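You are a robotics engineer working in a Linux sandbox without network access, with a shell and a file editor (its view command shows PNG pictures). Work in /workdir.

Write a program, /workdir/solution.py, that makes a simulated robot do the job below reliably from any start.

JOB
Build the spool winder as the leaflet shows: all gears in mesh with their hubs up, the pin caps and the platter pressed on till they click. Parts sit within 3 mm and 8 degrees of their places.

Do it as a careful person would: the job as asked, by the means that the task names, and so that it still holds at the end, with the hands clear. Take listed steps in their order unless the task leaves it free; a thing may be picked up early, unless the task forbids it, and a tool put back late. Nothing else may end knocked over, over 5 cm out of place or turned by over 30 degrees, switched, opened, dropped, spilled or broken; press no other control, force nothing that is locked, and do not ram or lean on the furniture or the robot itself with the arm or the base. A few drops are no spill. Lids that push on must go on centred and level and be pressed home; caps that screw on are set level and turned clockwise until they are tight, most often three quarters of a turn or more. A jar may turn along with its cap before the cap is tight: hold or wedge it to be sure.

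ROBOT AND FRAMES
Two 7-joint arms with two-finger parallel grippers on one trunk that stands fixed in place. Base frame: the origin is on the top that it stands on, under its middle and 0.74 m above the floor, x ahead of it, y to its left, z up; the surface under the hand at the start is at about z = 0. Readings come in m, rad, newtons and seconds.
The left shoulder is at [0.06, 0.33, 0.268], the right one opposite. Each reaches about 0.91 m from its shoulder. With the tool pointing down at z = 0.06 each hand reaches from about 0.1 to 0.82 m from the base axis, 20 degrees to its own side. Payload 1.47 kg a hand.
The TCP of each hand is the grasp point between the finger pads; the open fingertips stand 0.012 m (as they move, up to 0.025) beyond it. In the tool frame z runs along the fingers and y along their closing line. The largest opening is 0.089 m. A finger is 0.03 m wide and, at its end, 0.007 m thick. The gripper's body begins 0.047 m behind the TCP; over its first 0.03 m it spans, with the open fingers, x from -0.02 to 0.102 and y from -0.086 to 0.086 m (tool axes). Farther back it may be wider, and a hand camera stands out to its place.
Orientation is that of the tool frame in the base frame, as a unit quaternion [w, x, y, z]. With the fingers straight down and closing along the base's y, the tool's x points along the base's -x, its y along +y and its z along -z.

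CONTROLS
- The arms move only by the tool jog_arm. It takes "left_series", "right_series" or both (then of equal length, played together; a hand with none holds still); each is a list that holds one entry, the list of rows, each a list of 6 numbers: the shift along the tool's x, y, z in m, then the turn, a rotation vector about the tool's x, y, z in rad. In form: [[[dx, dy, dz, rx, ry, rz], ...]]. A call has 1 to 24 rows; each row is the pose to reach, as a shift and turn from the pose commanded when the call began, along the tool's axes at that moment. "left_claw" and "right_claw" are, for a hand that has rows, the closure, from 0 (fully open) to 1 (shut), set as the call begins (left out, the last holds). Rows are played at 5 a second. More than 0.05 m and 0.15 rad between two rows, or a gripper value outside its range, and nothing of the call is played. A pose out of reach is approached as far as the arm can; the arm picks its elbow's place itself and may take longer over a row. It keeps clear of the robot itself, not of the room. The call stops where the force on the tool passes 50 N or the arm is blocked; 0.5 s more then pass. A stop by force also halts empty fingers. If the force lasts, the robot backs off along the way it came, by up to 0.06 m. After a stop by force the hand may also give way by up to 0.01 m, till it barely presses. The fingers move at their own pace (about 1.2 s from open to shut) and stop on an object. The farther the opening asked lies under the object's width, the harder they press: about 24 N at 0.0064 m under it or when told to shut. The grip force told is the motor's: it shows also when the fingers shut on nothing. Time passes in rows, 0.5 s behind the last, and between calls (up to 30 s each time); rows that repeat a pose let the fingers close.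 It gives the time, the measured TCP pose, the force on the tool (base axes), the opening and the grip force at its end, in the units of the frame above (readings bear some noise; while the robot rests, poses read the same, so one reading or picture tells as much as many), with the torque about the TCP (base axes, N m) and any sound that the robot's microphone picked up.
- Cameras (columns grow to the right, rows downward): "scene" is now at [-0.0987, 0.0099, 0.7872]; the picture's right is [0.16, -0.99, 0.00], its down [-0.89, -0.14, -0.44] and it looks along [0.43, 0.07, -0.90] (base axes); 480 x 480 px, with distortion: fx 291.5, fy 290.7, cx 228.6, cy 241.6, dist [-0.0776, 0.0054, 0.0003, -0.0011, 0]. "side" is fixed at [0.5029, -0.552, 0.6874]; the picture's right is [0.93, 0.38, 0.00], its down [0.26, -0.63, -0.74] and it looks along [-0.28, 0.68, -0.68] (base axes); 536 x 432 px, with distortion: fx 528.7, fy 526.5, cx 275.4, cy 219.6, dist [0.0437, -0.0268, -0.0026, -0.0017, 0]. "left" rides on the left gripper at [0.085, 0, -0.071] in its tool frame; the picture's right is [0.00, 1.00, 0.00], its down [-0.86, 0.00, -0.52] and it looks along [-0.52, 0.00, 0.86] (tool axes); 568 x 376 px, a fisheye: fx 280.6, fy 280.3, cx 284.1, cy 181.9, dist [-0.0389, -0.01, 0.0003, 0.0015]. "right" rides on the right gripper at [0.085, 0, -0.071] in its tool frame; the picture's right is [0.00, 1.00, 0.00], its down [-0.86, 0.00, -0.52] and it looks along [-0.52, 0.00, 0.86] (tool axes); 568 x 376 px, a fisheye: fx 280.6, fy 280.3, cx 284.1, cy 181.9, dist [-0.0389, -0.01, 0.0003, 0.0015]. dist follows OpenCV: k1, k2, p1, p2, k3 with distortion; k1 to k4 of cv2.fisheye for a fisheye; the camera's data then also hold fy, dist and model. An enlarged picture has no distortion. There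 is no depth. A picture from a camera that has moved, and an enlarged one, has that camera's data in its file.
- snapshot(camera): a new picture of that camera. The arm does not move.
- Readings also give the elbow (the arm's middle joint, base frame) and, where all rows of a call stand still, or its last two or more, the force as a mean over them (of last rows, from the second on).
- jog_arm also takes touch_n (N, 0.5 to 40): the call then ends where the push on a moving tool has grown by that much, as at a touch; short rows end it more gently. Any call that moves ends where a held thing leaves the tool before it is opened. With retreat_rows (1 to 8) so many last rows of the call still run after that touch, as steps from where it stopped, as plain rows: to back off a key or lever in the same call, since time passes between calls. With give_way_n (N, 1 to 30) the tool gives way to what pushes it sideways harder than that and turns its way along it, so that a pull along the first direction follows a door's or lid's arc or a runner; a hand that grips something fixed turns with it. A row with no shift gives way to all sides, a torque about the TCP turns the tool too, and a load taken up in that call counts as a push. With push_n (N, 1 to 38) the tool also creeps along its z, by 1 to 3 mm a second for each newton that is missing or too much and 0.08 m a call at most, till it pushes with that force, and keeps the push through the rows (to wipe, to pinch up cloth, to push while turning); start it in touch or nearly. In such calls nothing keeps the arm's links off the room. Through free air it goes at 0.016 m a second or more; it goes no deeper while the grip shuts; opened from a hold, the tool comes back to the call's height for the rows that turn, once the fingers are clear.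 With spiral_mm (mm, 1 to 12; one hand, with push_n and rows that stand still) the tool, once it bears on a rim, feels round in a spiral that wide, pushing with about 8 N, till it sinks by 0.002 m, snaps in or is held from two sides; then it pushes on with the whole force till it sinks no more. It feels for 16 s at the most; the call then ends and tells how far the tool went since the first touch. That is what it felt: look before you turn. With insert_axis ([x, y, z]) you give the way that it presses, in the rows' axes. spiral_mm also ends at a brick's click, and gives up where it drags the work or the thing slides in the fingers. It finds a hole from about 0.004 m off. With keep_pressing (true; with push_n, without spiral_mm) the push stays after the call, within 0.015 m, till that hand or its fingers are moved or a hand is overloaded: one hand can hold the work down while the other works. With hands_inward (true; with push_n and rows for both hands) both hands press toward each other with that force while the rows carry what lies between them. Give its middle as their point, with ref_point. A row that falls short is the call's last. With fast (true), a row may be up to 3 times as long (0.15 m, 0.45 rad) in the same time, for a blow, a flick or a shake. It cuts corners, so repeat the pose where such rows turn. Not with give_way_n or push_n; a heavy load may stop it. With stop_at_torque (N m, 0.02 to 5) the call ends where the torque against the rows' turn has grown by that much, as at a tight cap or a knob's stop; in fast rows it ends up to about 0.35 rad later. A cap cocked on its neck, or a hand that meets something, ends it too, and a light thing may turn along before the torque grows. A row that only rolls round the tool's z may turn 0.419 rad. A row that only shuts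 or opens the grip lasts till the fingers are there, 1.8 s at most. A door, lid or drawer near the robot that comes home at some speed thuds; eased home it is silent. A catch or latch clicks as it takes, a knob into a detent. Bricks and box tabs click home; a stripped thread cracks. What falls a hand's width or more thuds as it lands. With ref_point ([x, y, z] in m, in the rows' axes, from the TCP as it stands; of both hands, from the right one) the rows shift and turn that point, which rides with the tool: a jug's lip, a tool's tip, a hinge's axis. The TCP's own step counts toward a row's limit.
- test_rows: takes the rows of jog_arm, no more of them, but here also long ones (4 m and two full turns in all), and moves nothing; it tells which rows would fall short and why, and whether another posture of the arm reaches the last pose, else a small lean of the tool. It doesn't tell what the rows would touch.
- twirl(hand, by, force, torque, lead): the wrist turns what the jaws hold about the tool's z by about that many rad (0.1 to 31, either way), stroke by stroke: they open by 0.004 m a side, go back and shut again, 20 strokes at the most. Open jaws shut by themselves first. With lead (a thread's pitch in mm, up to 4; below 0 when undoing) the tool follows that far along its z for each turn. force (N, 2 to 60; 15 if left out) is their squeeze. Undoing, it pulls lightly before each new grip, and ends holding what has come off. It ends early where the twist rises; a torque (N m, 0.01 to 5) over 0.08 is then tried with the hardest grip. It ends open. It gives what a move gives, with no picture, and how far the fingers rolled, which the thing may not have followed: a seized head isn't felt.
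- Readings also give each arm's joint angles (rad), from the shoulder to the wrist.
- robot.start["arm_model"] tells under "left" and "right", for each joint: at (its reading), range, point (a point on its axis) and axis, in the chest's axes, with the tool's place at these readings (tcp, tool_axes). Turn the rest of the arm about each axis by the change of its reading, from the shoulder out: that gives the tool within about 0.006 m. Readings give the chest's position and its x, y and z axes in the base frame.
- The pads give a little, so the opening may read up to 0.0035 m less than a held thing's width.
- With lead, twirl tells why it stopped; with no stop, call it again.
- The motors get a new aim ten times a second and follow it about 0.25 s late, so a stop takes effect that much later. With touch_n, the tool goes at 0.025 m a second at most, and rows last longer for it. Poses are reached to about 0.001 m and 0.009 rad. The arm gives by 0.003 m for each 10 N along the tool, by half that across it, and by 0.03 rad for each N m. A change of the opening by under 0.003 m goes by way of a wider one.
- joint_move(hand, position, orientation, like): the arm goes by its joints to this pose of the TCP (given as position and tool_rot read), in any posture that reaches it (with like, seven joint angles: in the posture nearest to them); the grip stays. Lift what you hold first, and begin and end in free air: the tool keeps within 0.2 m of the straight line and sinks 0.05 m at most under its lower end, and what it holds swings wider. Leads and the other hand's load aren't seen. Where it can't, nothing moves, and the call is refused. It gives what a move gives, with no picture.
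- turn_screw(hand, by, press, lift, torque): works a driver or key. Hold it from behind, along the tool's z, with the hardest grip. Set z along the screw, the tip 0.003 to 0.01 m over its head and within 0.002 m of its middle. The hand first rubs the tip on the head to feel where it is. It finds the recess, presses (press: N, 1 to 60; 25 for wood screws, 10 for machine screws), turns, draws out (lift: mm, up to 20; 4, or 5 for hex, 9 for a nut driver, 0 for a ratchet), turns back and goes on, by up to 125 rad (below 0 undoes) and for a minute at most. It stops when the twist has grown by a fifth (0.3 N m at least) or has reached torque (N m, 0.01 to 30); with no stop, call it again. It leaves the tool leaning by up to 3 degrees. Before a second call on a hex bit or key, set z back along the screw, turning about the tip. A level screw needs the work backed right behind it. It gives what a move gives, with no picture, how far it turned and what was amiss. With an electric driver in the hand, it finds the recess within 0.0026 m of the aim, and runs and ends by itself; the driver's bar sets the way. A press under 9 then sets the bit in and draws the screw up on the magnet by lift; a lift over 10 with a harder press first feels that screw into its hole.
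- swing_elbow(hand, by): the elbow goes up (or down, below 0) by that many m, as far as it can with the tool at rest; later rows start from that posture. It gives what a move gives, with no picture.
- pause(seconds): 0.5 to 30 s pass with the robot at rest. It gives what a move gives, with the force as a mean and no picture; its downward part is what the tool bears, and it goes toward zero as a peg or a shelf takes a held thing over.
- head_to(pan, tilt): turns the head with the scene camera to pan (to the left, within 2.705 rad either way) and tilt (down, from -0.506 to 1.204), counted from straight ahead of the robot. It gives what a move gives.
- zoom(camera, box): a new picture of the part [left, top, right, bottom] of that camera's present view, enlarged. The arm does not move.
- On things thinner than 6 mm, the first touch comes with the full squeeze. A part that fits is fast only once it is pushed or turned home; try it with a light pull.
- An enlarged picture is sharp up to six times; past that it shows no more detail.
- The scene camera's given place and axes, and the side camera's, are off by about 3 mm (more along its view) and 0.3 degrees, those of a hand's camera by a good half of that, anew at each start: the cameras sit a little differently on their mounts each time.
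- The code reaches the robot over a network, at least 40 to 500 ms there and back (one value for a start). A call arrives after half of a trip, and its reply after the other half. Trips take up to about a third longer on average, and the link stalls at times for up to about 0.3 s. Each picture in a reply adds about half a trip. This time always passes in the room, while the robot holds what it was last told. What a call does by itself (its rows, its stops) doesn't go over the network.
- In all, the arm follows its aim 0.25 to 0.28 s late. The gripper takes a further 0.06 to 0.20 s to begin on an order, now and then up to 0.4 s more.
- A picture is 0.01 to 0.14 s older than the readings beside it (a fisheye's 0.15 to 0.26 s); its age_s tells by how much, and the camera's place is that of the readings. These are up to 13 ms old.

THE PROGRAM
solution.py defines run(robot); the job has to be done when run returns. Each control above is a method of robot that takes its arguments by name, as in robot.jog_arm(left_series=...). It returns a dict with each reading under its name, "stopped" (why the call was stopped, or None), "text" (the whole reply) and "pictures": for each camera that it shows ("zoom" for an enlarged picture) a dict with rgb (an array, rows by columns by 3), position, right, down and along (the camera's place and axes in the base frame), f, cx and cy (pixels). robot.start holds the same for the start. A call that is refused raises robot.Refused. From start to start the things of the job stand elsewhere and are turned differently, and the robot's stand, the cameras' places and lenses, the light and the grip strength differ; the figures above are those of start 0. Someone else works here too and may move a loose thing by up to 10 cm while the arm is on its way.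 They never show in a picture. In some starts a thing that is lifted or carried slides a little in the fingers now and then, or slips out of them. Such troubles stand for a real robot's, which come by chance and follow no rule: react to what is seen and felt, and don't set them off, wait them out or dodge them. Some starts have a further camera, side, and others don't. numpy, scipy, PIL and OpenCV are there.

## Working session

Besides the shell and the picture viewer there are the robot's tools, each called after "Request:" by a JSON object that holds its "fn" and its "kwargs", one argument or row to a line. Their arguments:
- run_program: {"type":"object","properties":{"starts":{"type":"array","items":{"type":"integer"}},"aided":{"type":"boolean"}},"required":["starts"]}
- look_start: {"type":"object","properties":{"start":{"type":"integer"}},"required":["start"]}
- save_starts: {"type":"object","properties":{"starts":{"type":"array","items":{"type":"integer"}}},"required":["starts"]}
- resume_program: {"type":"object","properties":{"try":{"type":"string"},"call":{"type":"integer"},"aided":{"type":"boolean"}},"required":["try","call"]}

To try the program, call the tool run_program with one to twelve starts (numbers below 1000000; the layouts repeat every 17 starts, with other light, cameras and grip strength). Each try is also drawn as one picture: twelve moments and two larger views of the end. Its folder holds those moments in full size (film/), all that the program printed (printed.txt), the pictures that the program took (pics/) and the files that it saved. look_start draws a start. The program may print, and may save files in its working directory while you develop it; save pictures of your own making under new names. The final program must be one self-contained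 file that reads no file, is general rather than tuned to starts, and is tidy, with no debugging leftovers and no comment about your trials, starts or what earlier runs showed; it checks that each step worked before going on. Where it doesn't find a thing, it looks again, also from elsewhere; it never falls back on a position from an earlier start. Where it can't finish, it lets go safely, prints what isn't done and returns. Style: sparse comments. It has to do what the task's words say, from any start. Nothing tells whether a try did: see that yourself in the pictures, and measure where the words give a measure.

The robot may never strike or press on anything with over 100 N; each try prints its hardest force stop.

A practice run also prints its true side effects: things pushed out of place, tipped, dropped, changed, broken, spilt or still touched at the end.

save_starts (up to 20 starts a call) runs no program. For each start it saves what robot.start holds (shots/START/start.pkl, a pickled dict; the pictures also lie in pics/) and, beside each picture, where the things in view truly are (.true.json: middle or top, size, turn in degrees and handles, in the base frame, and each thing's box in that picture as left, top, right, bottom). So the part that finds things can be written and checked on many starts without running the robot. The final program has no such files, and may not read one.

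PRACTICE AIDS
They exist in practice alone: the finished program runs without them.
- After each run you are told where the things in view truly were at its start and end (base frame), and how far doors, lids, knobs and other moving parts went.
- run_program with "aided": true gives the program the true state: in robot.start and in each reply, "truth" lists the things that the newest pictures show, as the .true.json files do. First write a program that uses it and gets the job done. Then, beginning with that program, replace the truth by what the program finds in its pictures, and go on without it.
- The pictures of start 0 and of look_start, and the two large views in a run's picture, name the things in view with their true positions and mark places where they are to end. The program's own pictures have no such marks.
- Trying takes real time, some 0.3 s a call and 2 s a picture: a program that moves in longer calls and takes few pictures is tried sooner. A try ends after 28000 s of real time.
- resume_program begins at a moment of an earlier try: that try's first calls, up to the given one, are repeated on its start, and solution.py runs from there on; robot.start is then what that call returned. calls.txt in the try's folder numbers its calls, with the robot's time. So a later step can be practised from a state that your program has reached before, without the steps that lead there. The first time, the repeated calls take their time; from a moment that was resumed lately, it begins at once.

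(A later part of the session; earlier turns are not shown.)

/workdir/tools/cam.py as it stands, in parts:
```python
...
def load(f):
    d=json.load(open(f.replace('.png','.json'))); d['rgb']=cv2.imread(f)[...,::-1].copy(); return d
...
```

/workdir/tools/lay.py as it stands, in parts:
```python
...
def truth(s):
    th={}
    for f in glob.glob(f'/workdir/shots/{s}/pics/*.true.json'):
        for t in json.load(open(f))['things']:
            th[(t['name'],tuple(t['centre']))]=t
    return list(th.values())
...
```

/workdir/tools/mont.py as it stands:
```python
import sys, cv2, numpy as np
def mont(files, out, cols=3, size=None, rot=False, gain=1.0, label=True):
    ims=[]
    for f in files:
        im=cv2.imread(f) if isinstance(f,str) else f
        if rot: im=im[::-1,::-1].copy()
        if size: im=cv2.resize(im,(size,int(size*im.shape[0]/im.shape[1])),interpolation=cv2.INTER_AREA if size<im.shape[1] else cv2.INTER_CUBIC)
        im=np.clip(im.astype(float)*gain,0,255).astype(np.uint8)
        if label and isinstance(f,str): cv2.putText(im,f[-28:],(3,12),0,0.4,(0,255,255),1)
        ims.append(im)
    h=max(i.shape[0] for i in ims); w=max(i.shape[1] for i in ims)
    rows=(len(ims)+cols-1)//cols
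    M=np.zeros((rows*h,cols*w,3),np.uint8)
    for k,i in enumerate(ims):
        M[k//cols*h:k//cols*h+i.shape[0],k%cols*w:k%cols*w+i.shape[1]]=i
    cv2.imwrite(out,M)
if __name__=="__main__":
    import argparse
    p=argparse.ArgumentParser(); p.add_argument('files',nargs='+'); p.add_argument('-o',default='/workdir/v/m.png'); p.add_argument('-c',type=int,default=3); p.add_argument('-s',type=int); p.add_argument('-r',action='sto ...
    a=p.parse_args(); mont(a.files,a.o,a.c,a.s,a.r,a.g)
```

```bash
cd /workdir/tools; time python3 dims.py platter base
```

```text
platter [403.34 396.68   0.  ] -24.10338669408299 0.5175154245079104 0.31951165199279785
{'ri': 43.75, 'r': 61, 'z0': 6.85, 'z1': 9, 'hub': 25, 'z2': 39.9, 'top': 20.65, 'h': 48, 'w': 5.1} [402.99 396.12   0.28] [(array([403.36, 396.34]), 0.66), (array([402.85, 396.04]), 0.68), (array([402.93, 396.14]), 0.62)]
base [310.04 171.39   0.  ] -1.1086337954569987 0.6344332902571205 0.09171724319458008
{'z': 52.9, 'x': 65.8, 'y': 65.9, 'pr': 4, 'pz': 79.0, 'tr': 2.7, 'tz': 81, 'sr': 2.5, 'sz': 70.6, 'str': 1.5, 'stz': 72} [309.9  171.44   0.1 ] [(array([309.84, 171.37]), 0.66), (array([310.01, 171.54]), 0.6), (array([309.87, 171.47]), 0.64), (array([309.67, 171.38]), 0.67), (array([309.99, 171.45]), 0.57), (array([309.59, 171.42]), 0.63), (array([309.92, 171.59]), 0.56), (array([309.84, 171.24]), 0.65), (array([309.93, 171.38]), 0.64)]
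real	0m23.114s
user	0m26.845s
sys	0m0.293s
```

View /workdir/v/a.png

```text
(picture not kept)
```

```bash
cd /workdir; python3 tools/mont.py start0/pics/000_scene.png start0/pics/000_side.png start0/pics/000_left.png start0/pics/000_right.png -c 2 -o v/m.png; ls v; ls runs/004_start11 runs/004_start11/pics | head -40
```

```text
a.png
b.png
cal5.pkl
m.png
runs/004_start11:
calls.txt
film
film.png
pics
printed.txt
solution.py

runs/004_start11/pics:
000_left.json
000_left.png
000_right.json
000_right.png
000_scene.json
000_scene.png
000_side.json
000_side.png
007_zoom.json
007_zoom.png
008_zoom.json
008_zoom.png
010_zoom.json
010_zoom.png
011_zoom.json
011_zoom.png
012_left.json
012_left.png
017_zoom.json
017_zoom.png
020_zoom.json
020_zoom.png
026_zoom.json
026_zoom.png
030_zoom.json
030_zoom.png
036_zoom.json
036_zoom.png
039_zoom.json
039_zoom.png
045_zoom.json
```

View /workdir/v/m.png

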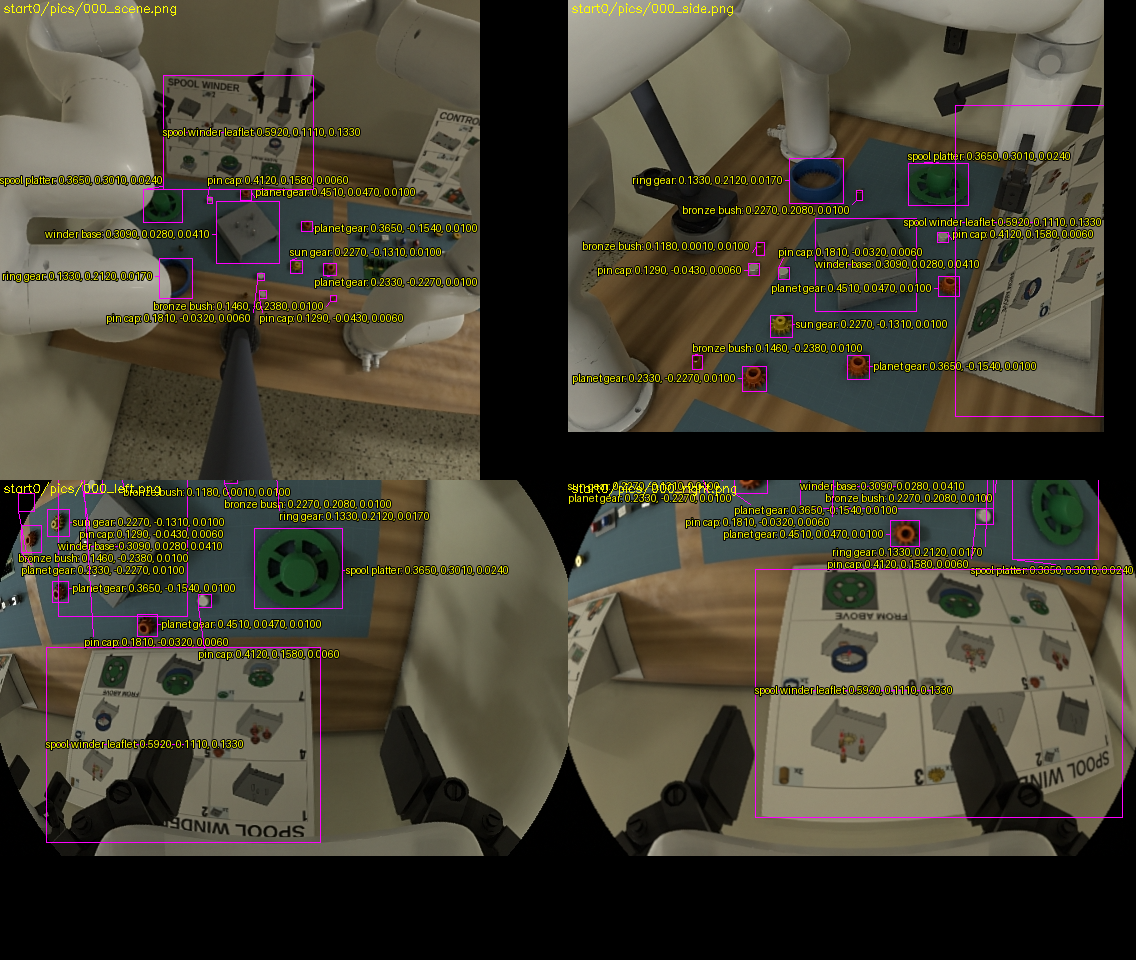

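```bash
cd /workdir; cat > /tmp/l.py <<'E'
import sys; sys.path.insert(0,'tools')
from lay import truth
ab={'bronze bush':'b','pin cap':'c','planet gear':'p','sun gear':'S','ring gear':'R','spool platter':'P','winder base':'B','spool winder leaflet':'L'}
for s in range(17):
    T=sorted([t for t in truth(s) if t['name'] in ab],key=lambda t:'BLSbpcRP'.index(ab[t['name']]))
    print(s,' '.join('%s(%.0f,%.0f%s)'%(ab[t['name']],t['centre'][0]*100,t['centre'][1]*100,',%.0f°'%t['yaw'] if ab[t['name']] in 'BL' else '') for t in T))
E
python3 /tmp/l.py; cd /workdir; python3 - <<'E'
import sys; sys.path.insert(0,'tools')
import runpy; runpy.run_path('tools/lay.py',run_name='__main__')
E
```

```text
0 B(31,3,131°) L(59,11,-90°) S(23,-13) b(15,-24) b(12,0) b(23,21) p(45,5) p(23,-23) p(36,-15) c(13,-4) c(18,-3) c(41,16) R(13,21) P(36,30)
1 B(38,39,5°) L(64,31,-92°) S(41,10) b(39,18) b(21,32) b(21,35) p(11,12) p(50,34) p(46,23) c(17,21) c(31,15) c(28,10) R(16,49) P(37,59)
2 B(29,18,-178°) L(64,16,-88°) S(25,-9) b(22,-4) b(37,4) b(59,-9) p(40,-18) p(16,18) p(43,1) c(42,7) c(36,-8) c(22,6) R(22,37) P(38,37)
3 B(14,-9,172°) L(65,11,-88°) S(57,-16) b(39,5) b(24,12) b(24,-26) p(34,20) p(40,-22) p(32,-2) c(38,9) c(43,6) c(45,1) R(27,34) P(44,32)
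4 B(33,16,-81°) L(64,16,-90°) S(48,24) b(18,18) b(46,2) b(48,12) p(21,-5) p(45,-18) p(33,3) c(23,26) c(48,6) c(44,14) R(20,42) P(42,38)
5 B(39,33,-82°) L(59,31,-90°) S(39,14) b(36,7) b(23,15) b(32,11) p(27,32) p(18,17) p(45,4) c(17,26) c(8,18) c(28,15) R(8,49) P(36,53)
6 B(39,18,-90°) L(64,18,-86°) S(59,-16) b(50,5) b(6,7) b(24,-6) p(45,-4) p(35,-0) p(24,21) c(40,-7) c(23,6) c(31,-8) R(24,40) P(41,37)
7 B(21,16,172°) L(59,11,-90°) S(31,-26) b(37,3) b(30,-21) b(39,17) p(8,-1) p(31,0) p(33,19) c(33,-16) c(9,15) c(23,2) R(24,37) P(40,29)
8 B(23,37,-150°) L(65,38,-90°) S(6,14) b(40,8) b(36,29) b(52,36) p(36,20) p(44,27) p(18,8) c(26,20) c(48,18) c(43,16) R(23,58) P(44,50)
9 B(35,14,-100°) L(65,16,-91°) S(33,29) b(50,14) b(31,1) b(43,-10) p(35,-10) p(14,20) p(27,-14) c(23,4) c(26,-4) c(17,12) R(21,38) P(38,41)
10 B(42,18,-169°) L(65,11,-90°) S(18,25) b(24,-8) b(12,3) b(27,6) p(28,-17) p(46,5) p(36,-2) c(31,7) c(24,10) c(17,-4) R(19,42) P(36,38)
11 B(31,17,89°) L(64,20,-93°) S(17,24) b(32,3) b(41,13) b(11,6) p(45,18) p(45,3) p(34,-15) c(41,-14) c(51,19) c(46,14) R(24,40) P(40,40)
12 B(20,5,104°) L(60,8,-90°) S(36,6) b(30,-17) b(40,-8) b(32,-20) p(14,-12) p(39,-0) p(25,-12) c(26,-24) c(46,-18) c(30,-7) R(18,22) P(37,35)
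13 B(29,24,46°) L(63,30,-90°) S(42,31) b(40,6) b(32,11) b(51,2) p(26,-3) p(3,13) p(37,37) c(36,8) c(47,45) c(48,19) R(18,45) P(37,52)
14 B(39,14,33°) L(65,17,-90°) S(10,1) b(25,-10) b(30,-0) b(22,-9) p(25,9) p(16,8) p(19,-2) c(39,-8) c(44,-3) c(29,-10) R(19,22) P(39,42)
15 B(20,17,-149°) L(64,16,-90°) S(31,-5) b(51,-11) b(30,3) b(22,-2) p(48,-3) p(44,7) p(35,-18) c(36,10) c(23,2) c(15,-5) R(21,37) P(42,37)
16 B(29,14,18°) L(63,12,-91°) S(47,8) b(42,20) b(41,14) b(22,-17) p(48,16) p(43,-18) p(13,-3) c(35,28) c(33,-6) c(42,-9) R(20,42) P(39,40)
```

View /workdir/v/a.png

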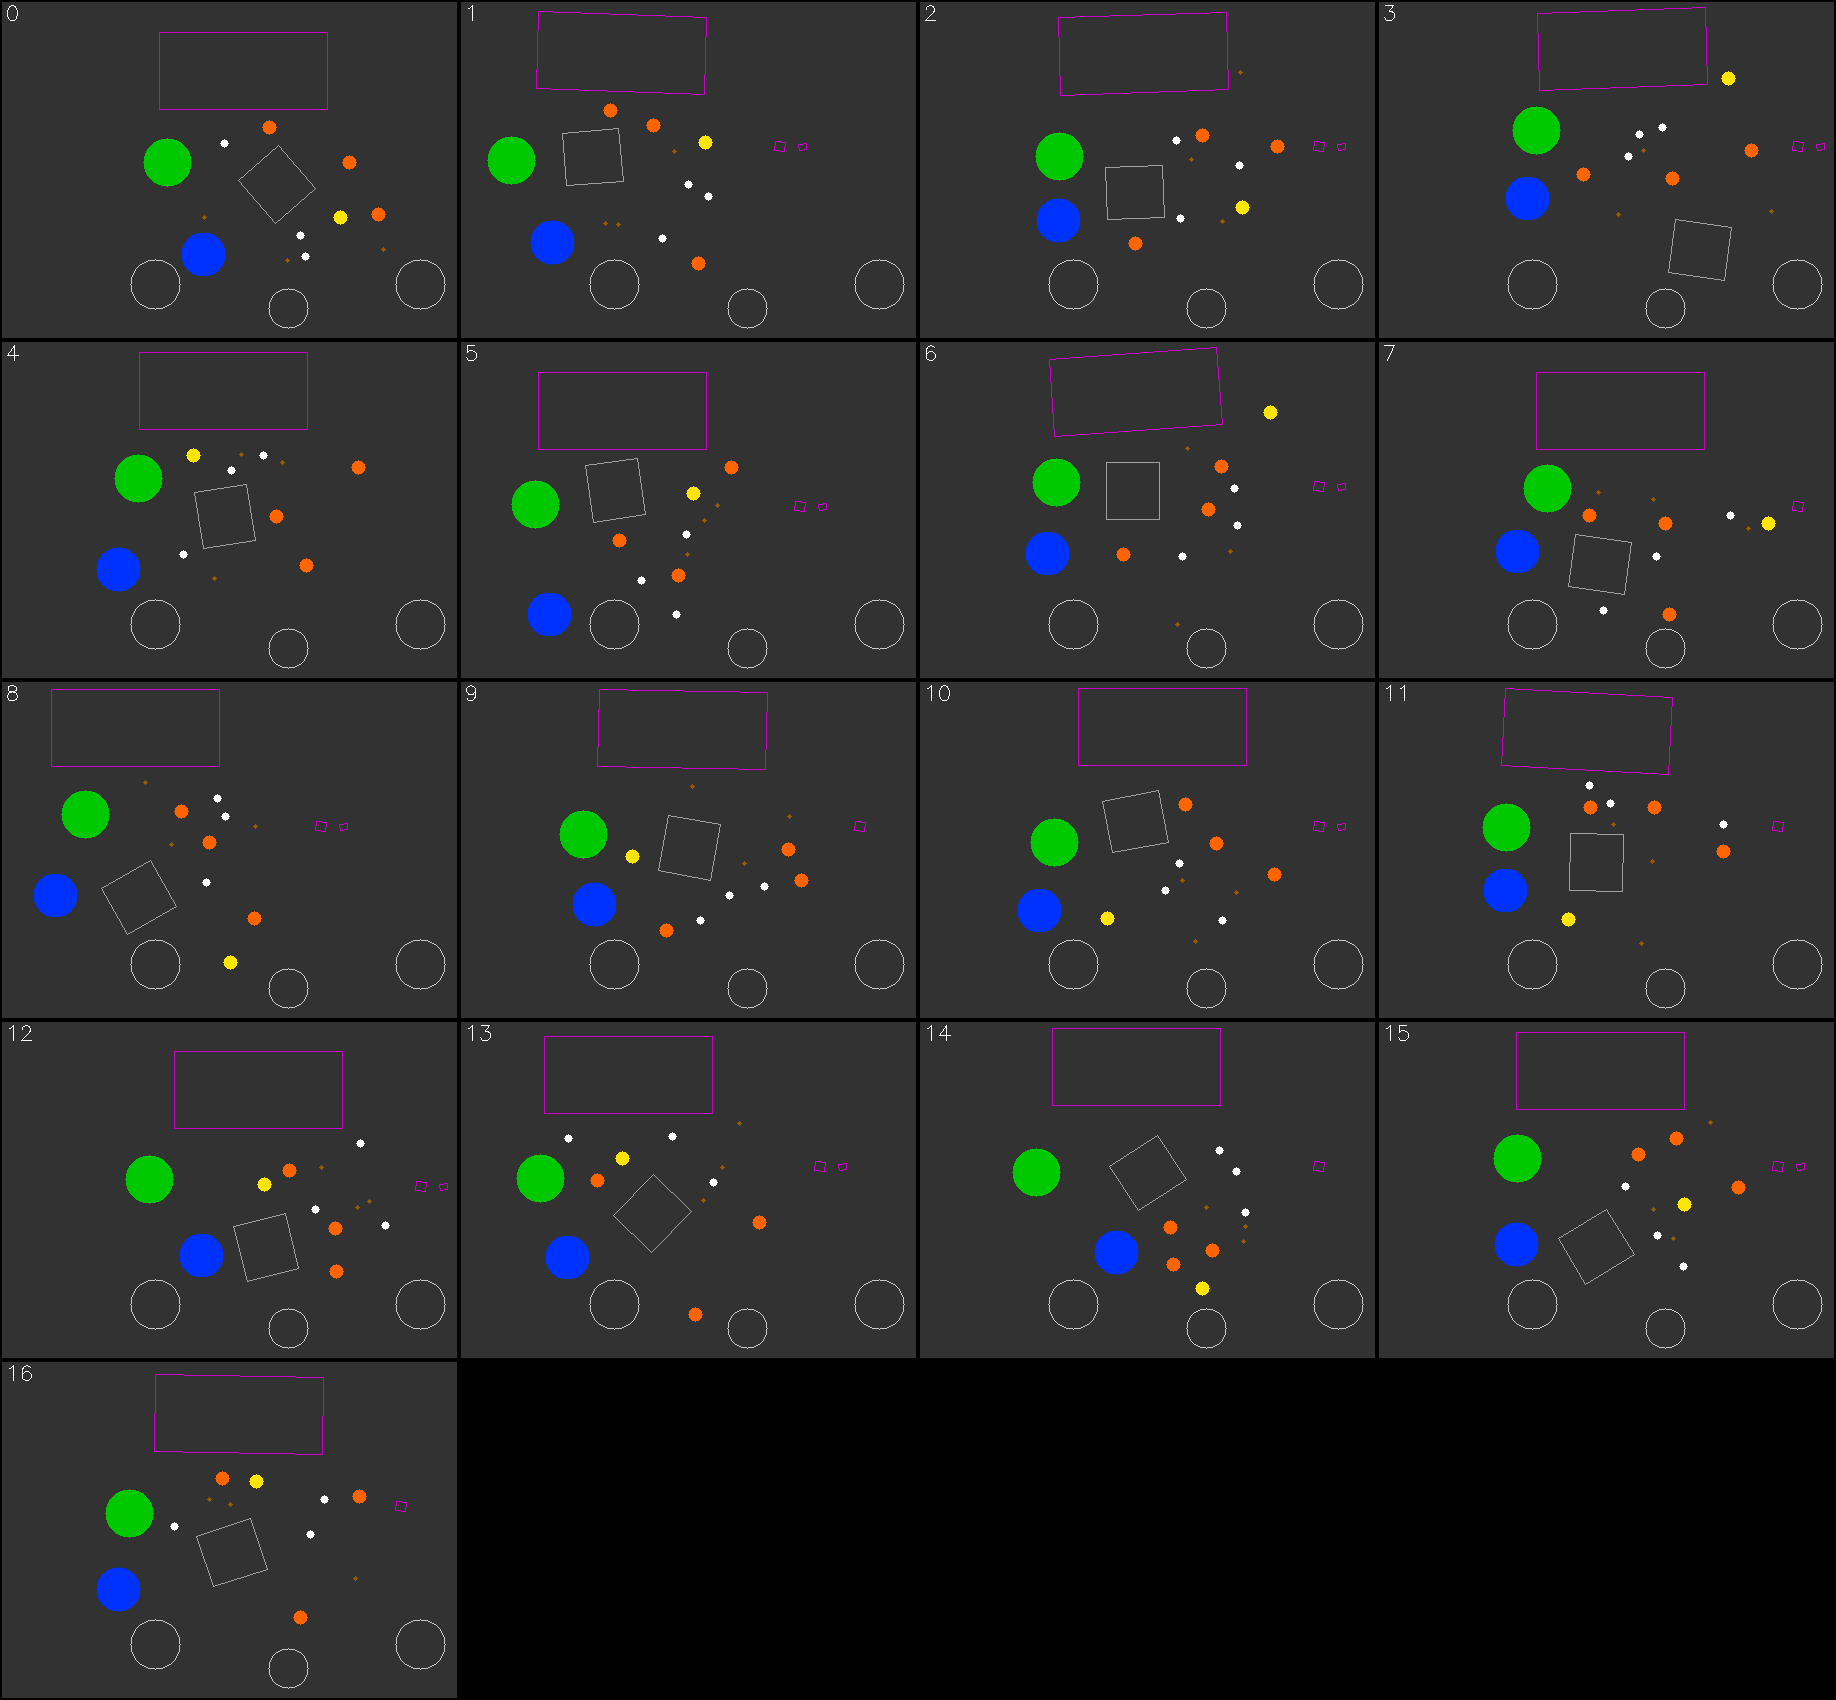

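```bash
cd /workdir
python3 - <<'E'
import pickle,numpy as np,scipy,cv2
print(scipy.__version__,cv2.__version__,np.__version__)
for s in range(17):
    d=pickle.load(open(f'/workdir/shots/{s}/start.pkl','rb'))
    print(s,d['left_position'],d['left_joint angles'],d['right_position'],d['right_joint angles'][-1],d['head pan, tilt'],list(d['pictures']))
print({k:v for k,v in d['pictures']['left'].items() if k!='rgb'})
print({k:v for k,v in d['pictures']['scene'].items() if k!='rgb'})
print(d.keys())
import sys; sys.path.insert(0,'/workdir/tools')
from lay import truth
print(truth(9)[:2]); print([ (s,[t['centre'] for t in truth(s) if 'relay' in t['name']]) for s in range(17)])
E
```

```text
1.16.1 4.12.0 2.3.5
0 [0.3673, 0.2816, 0.3338] [-0.927, -0.846, 0.688, 2.222, 0.497, 1.628, 2.745] [0.5072, -0.0206, 0.3035] -2.475 [0.161, 1.115] ['scene', 'right', 'left', 'side']
1 [0.3917, 0.4422, 0.3103] [-1.016, -0.529, 0.539, 2.22, 0.267, 1.395, 2.555] [0.4621, 0.0245, 0.2967] -2.396 [0.658, 1.063] ['scene', 'right', 'left', 'side']
2 [0.3954, 0.2405, 0.3387] [0.634, -0.469, -0.288, 2.15, -0.129, 1.443, -2.749] [0.45, -0.1083, 0.2809] -2.621 [0.312, 1.145] ['scene', 'right', 'left', 'side']
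3 [0.3871, 0.254, 0.3672] [0.344, -0.473, -0.084, 2.089, -0.038, 1.524, -2.871] [0.4479, -0.1168, 0.2867] -2.625 [0.211, 1.009] ['scene', 'right', 'left', 'side']
4 [0.4173, 0.413, 0.3769] [-1.897, -1.025, 0.866, 1.897, 0.771, 1.936, 2.128] [0.388, 0.0533, 0.3422] -2.274 [0.314, 1.051] ['scene', 'right', 'left', 'side']
5 [0.3512, 0.5011, 0.3783] [-0.986, -0.49, 0.328, 2.042, 0.152, 1.567, 2.447] [0.3903, 0.0351, 0.33] -2.304 [0.649, 1.035] ['scene', 'right', 'left', 'side']
6 [0.4022, 0.3513, 0.3724] [-1.798, -1.173, 0.787, 1.957, 0.822, 2.046, 2.171] [0.3893, -0.0426, 0.3135] -2.433 [0.33, 1.096] ['scene', 'right', 'left', 'side']
7 [0.3844, 0.371, 0.3324] [-0.911, -0.644, 0.56, 2.208, 0.325, 1.503, 2.674] [0.4626, -0.0203, 0.3056] -2.468 [0.133, 1.052] ['scene', 'right', 'left', 'side']
8 [0.3522, 0.4671, 0.3437] [-0.653, -0.534, 0.159, 2.196, 0.08, 1.475, 2.618] [0.3905, 0.0296, 0.3649] -2.313 [0.576, 1.059] ['scene', 'right', 'left', 'side']
9 [0.4721, 0.4347, 0.3299] [-0.677, -0.199, 0.384, 1.943, 0.075, 1.382, 2.827] [0.3175, -0.043, 0.3698] -2.328 [0.274, 1.059] ['scene', 'right', 'left', 'side']
10 [0.3711, 0.3839, 0.34] [-0.784, -0.627, 0.433, 2.217, 0.25, 1.508, 2.7] [0.3887, -0.0476, 0.3244] -2.442 [0.265, 1.04] ['scene', 'right', 'left', 'side']
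11 [0.4592, 0.4043, 0.3546] [-1.002, -0.326, 0.679, 1.927, 0.204, 1.475, 2.772] [0.4622, -0.0245, 0.3447] -2.478 [0.335, 1.07] ['scene', 'right', 'left', 'side']
12 [0.379, 0.0985, 0.366] [0.85, -0.283, -0.185, 1.932, -0.052, 1.489, -2.464] [0.3466, -0.1827, 0.366] -2.412 [0.152, 1.107] ['scene', 'right', 'left', 'side']
13 [0.3951, 0.5048, 0.2884] [-0.915, -0.368, 0.372, 2.206, 0.136, 1.283, 2.536] [0.4609, 0.0409, 0.3444] -2.361 [0.569, 1.086] ['scene', 'right', 'left', 'side']
14 [0.376, 0.3727, 0.3495] [-0.752, -0.611, 0.433, 2.18, 0.244, 1.531, 2.742] [0.4617, -0.0302, 0.3479] -2.489 [0.449, 1.093] ['scene', 'right', 'left', 'side']
15 [0.3446, 0.4078, 0.3739] [-0.86, -0.668, 0.379, 2.152, 0.232, 1.621, 2.597] [0.4622, -0.0206, 0.2811] -2.471 [0.253, 0.972] ['scene', 'right', 'left', 'side']
16 [0.3493, 0.432, 0.3787] [-0.979, -0.637, 0.417, 2.11, 0.244, 1.623, 2.519] [0.4625, 0.0206, 0.3047] -2.402 [0.34, 1.094] ['scene', 'right', 'left', 'side']
{'position': array([0.2646, 0.4325, 0.4496]), 'right': array([-1.7e-03,  1.0e+00,  1.0e-04]), 'down': array([0.8556, 0.0015, 0.5177]), 'along': array([ 0.5177,  0.0009, -0.8556]), 'f': 280.6, 'cx': 284.1, 'cy': 181.9, 'fy': 280.3, 'dist': array([-0.0389, -0.01  ,  0.0003,  0.0015]), 'model': 'fisheye', 'age_s': 0.207}
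{'position': array([-0.1001,  0.0211,  0.7885]), 'right': array([ 0.3333, -0.9428,  0.    ]), 'down': array([-0.8378, -0.2962, -0.4586]), 'along': array([ 0.4323,  0.1529, -0.8887]), 'f': 291.0, 'cx': 228.6, 'cy': 241.6, 'fy': 290.2, 'dist': array([-0.0776,  0.0054,  0.0003, -0.0011,  0.    ]), 'model': 'radial', 'age_s': 0.032}
dict_keys(['stopped', 'text', 'time_s', 'left_position', 'left_tool_rot', 'left_contact_force', 'left_ft_torque', 'left_gripper_width', 'left_finger_force', 'left_joint angles', 'left_elbow', 'right_position', 'right_tool_rot', 'right_contact_force', 'right_ft_torque', 'right_gripper_width', 'right_finger_force', 'right_joint angles', 'right_elbow', 'chest position', 'chest axes', 'head pan, tilt', 'pictures', 'arm_model'])
[{'name': 'winder base', 'centre': [0.351, 0.144, 0.041], 'size': [0.132, 0.142, 0.081], 'yaw': -100.0, 'tilt': 0, 'foot_top_z': [0.0, 0.081], 'box': [33, -32, 159, 105]}, {'name': 'sun gear', 'centre': [0.329, 0.286, 0.01], 'size': [0.034, 0.034, 0.019], 'yaw': 77.0, 'tilt': 0, 'foot_top_z': [0.0, 0.019], 'box': [163, -10, 192, 16]}]
[(0, []), (1, [[0.403, -0.139, 0.012]]), (2, [[0.403, -0.339, 0.012]]), (3, [[0.403, -0.389, 0.012]]), (4, []), (5, [[0.353, -0.189, 0.012]]), (6, [[0.403, -0.339, 0.012]]), (7, []), (8, [[0.403, -0.139, 0.012]]), (9, []), (10, [[0.403, -0.339, 0.012]]), (11, []), (12, [[0.353, -0.389, 0.012]]), (13, [[0.403, -0.239, 0.012]]), (14, []), (15, [[0.403, -0.339, 0.012]]), (16, [])]
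```

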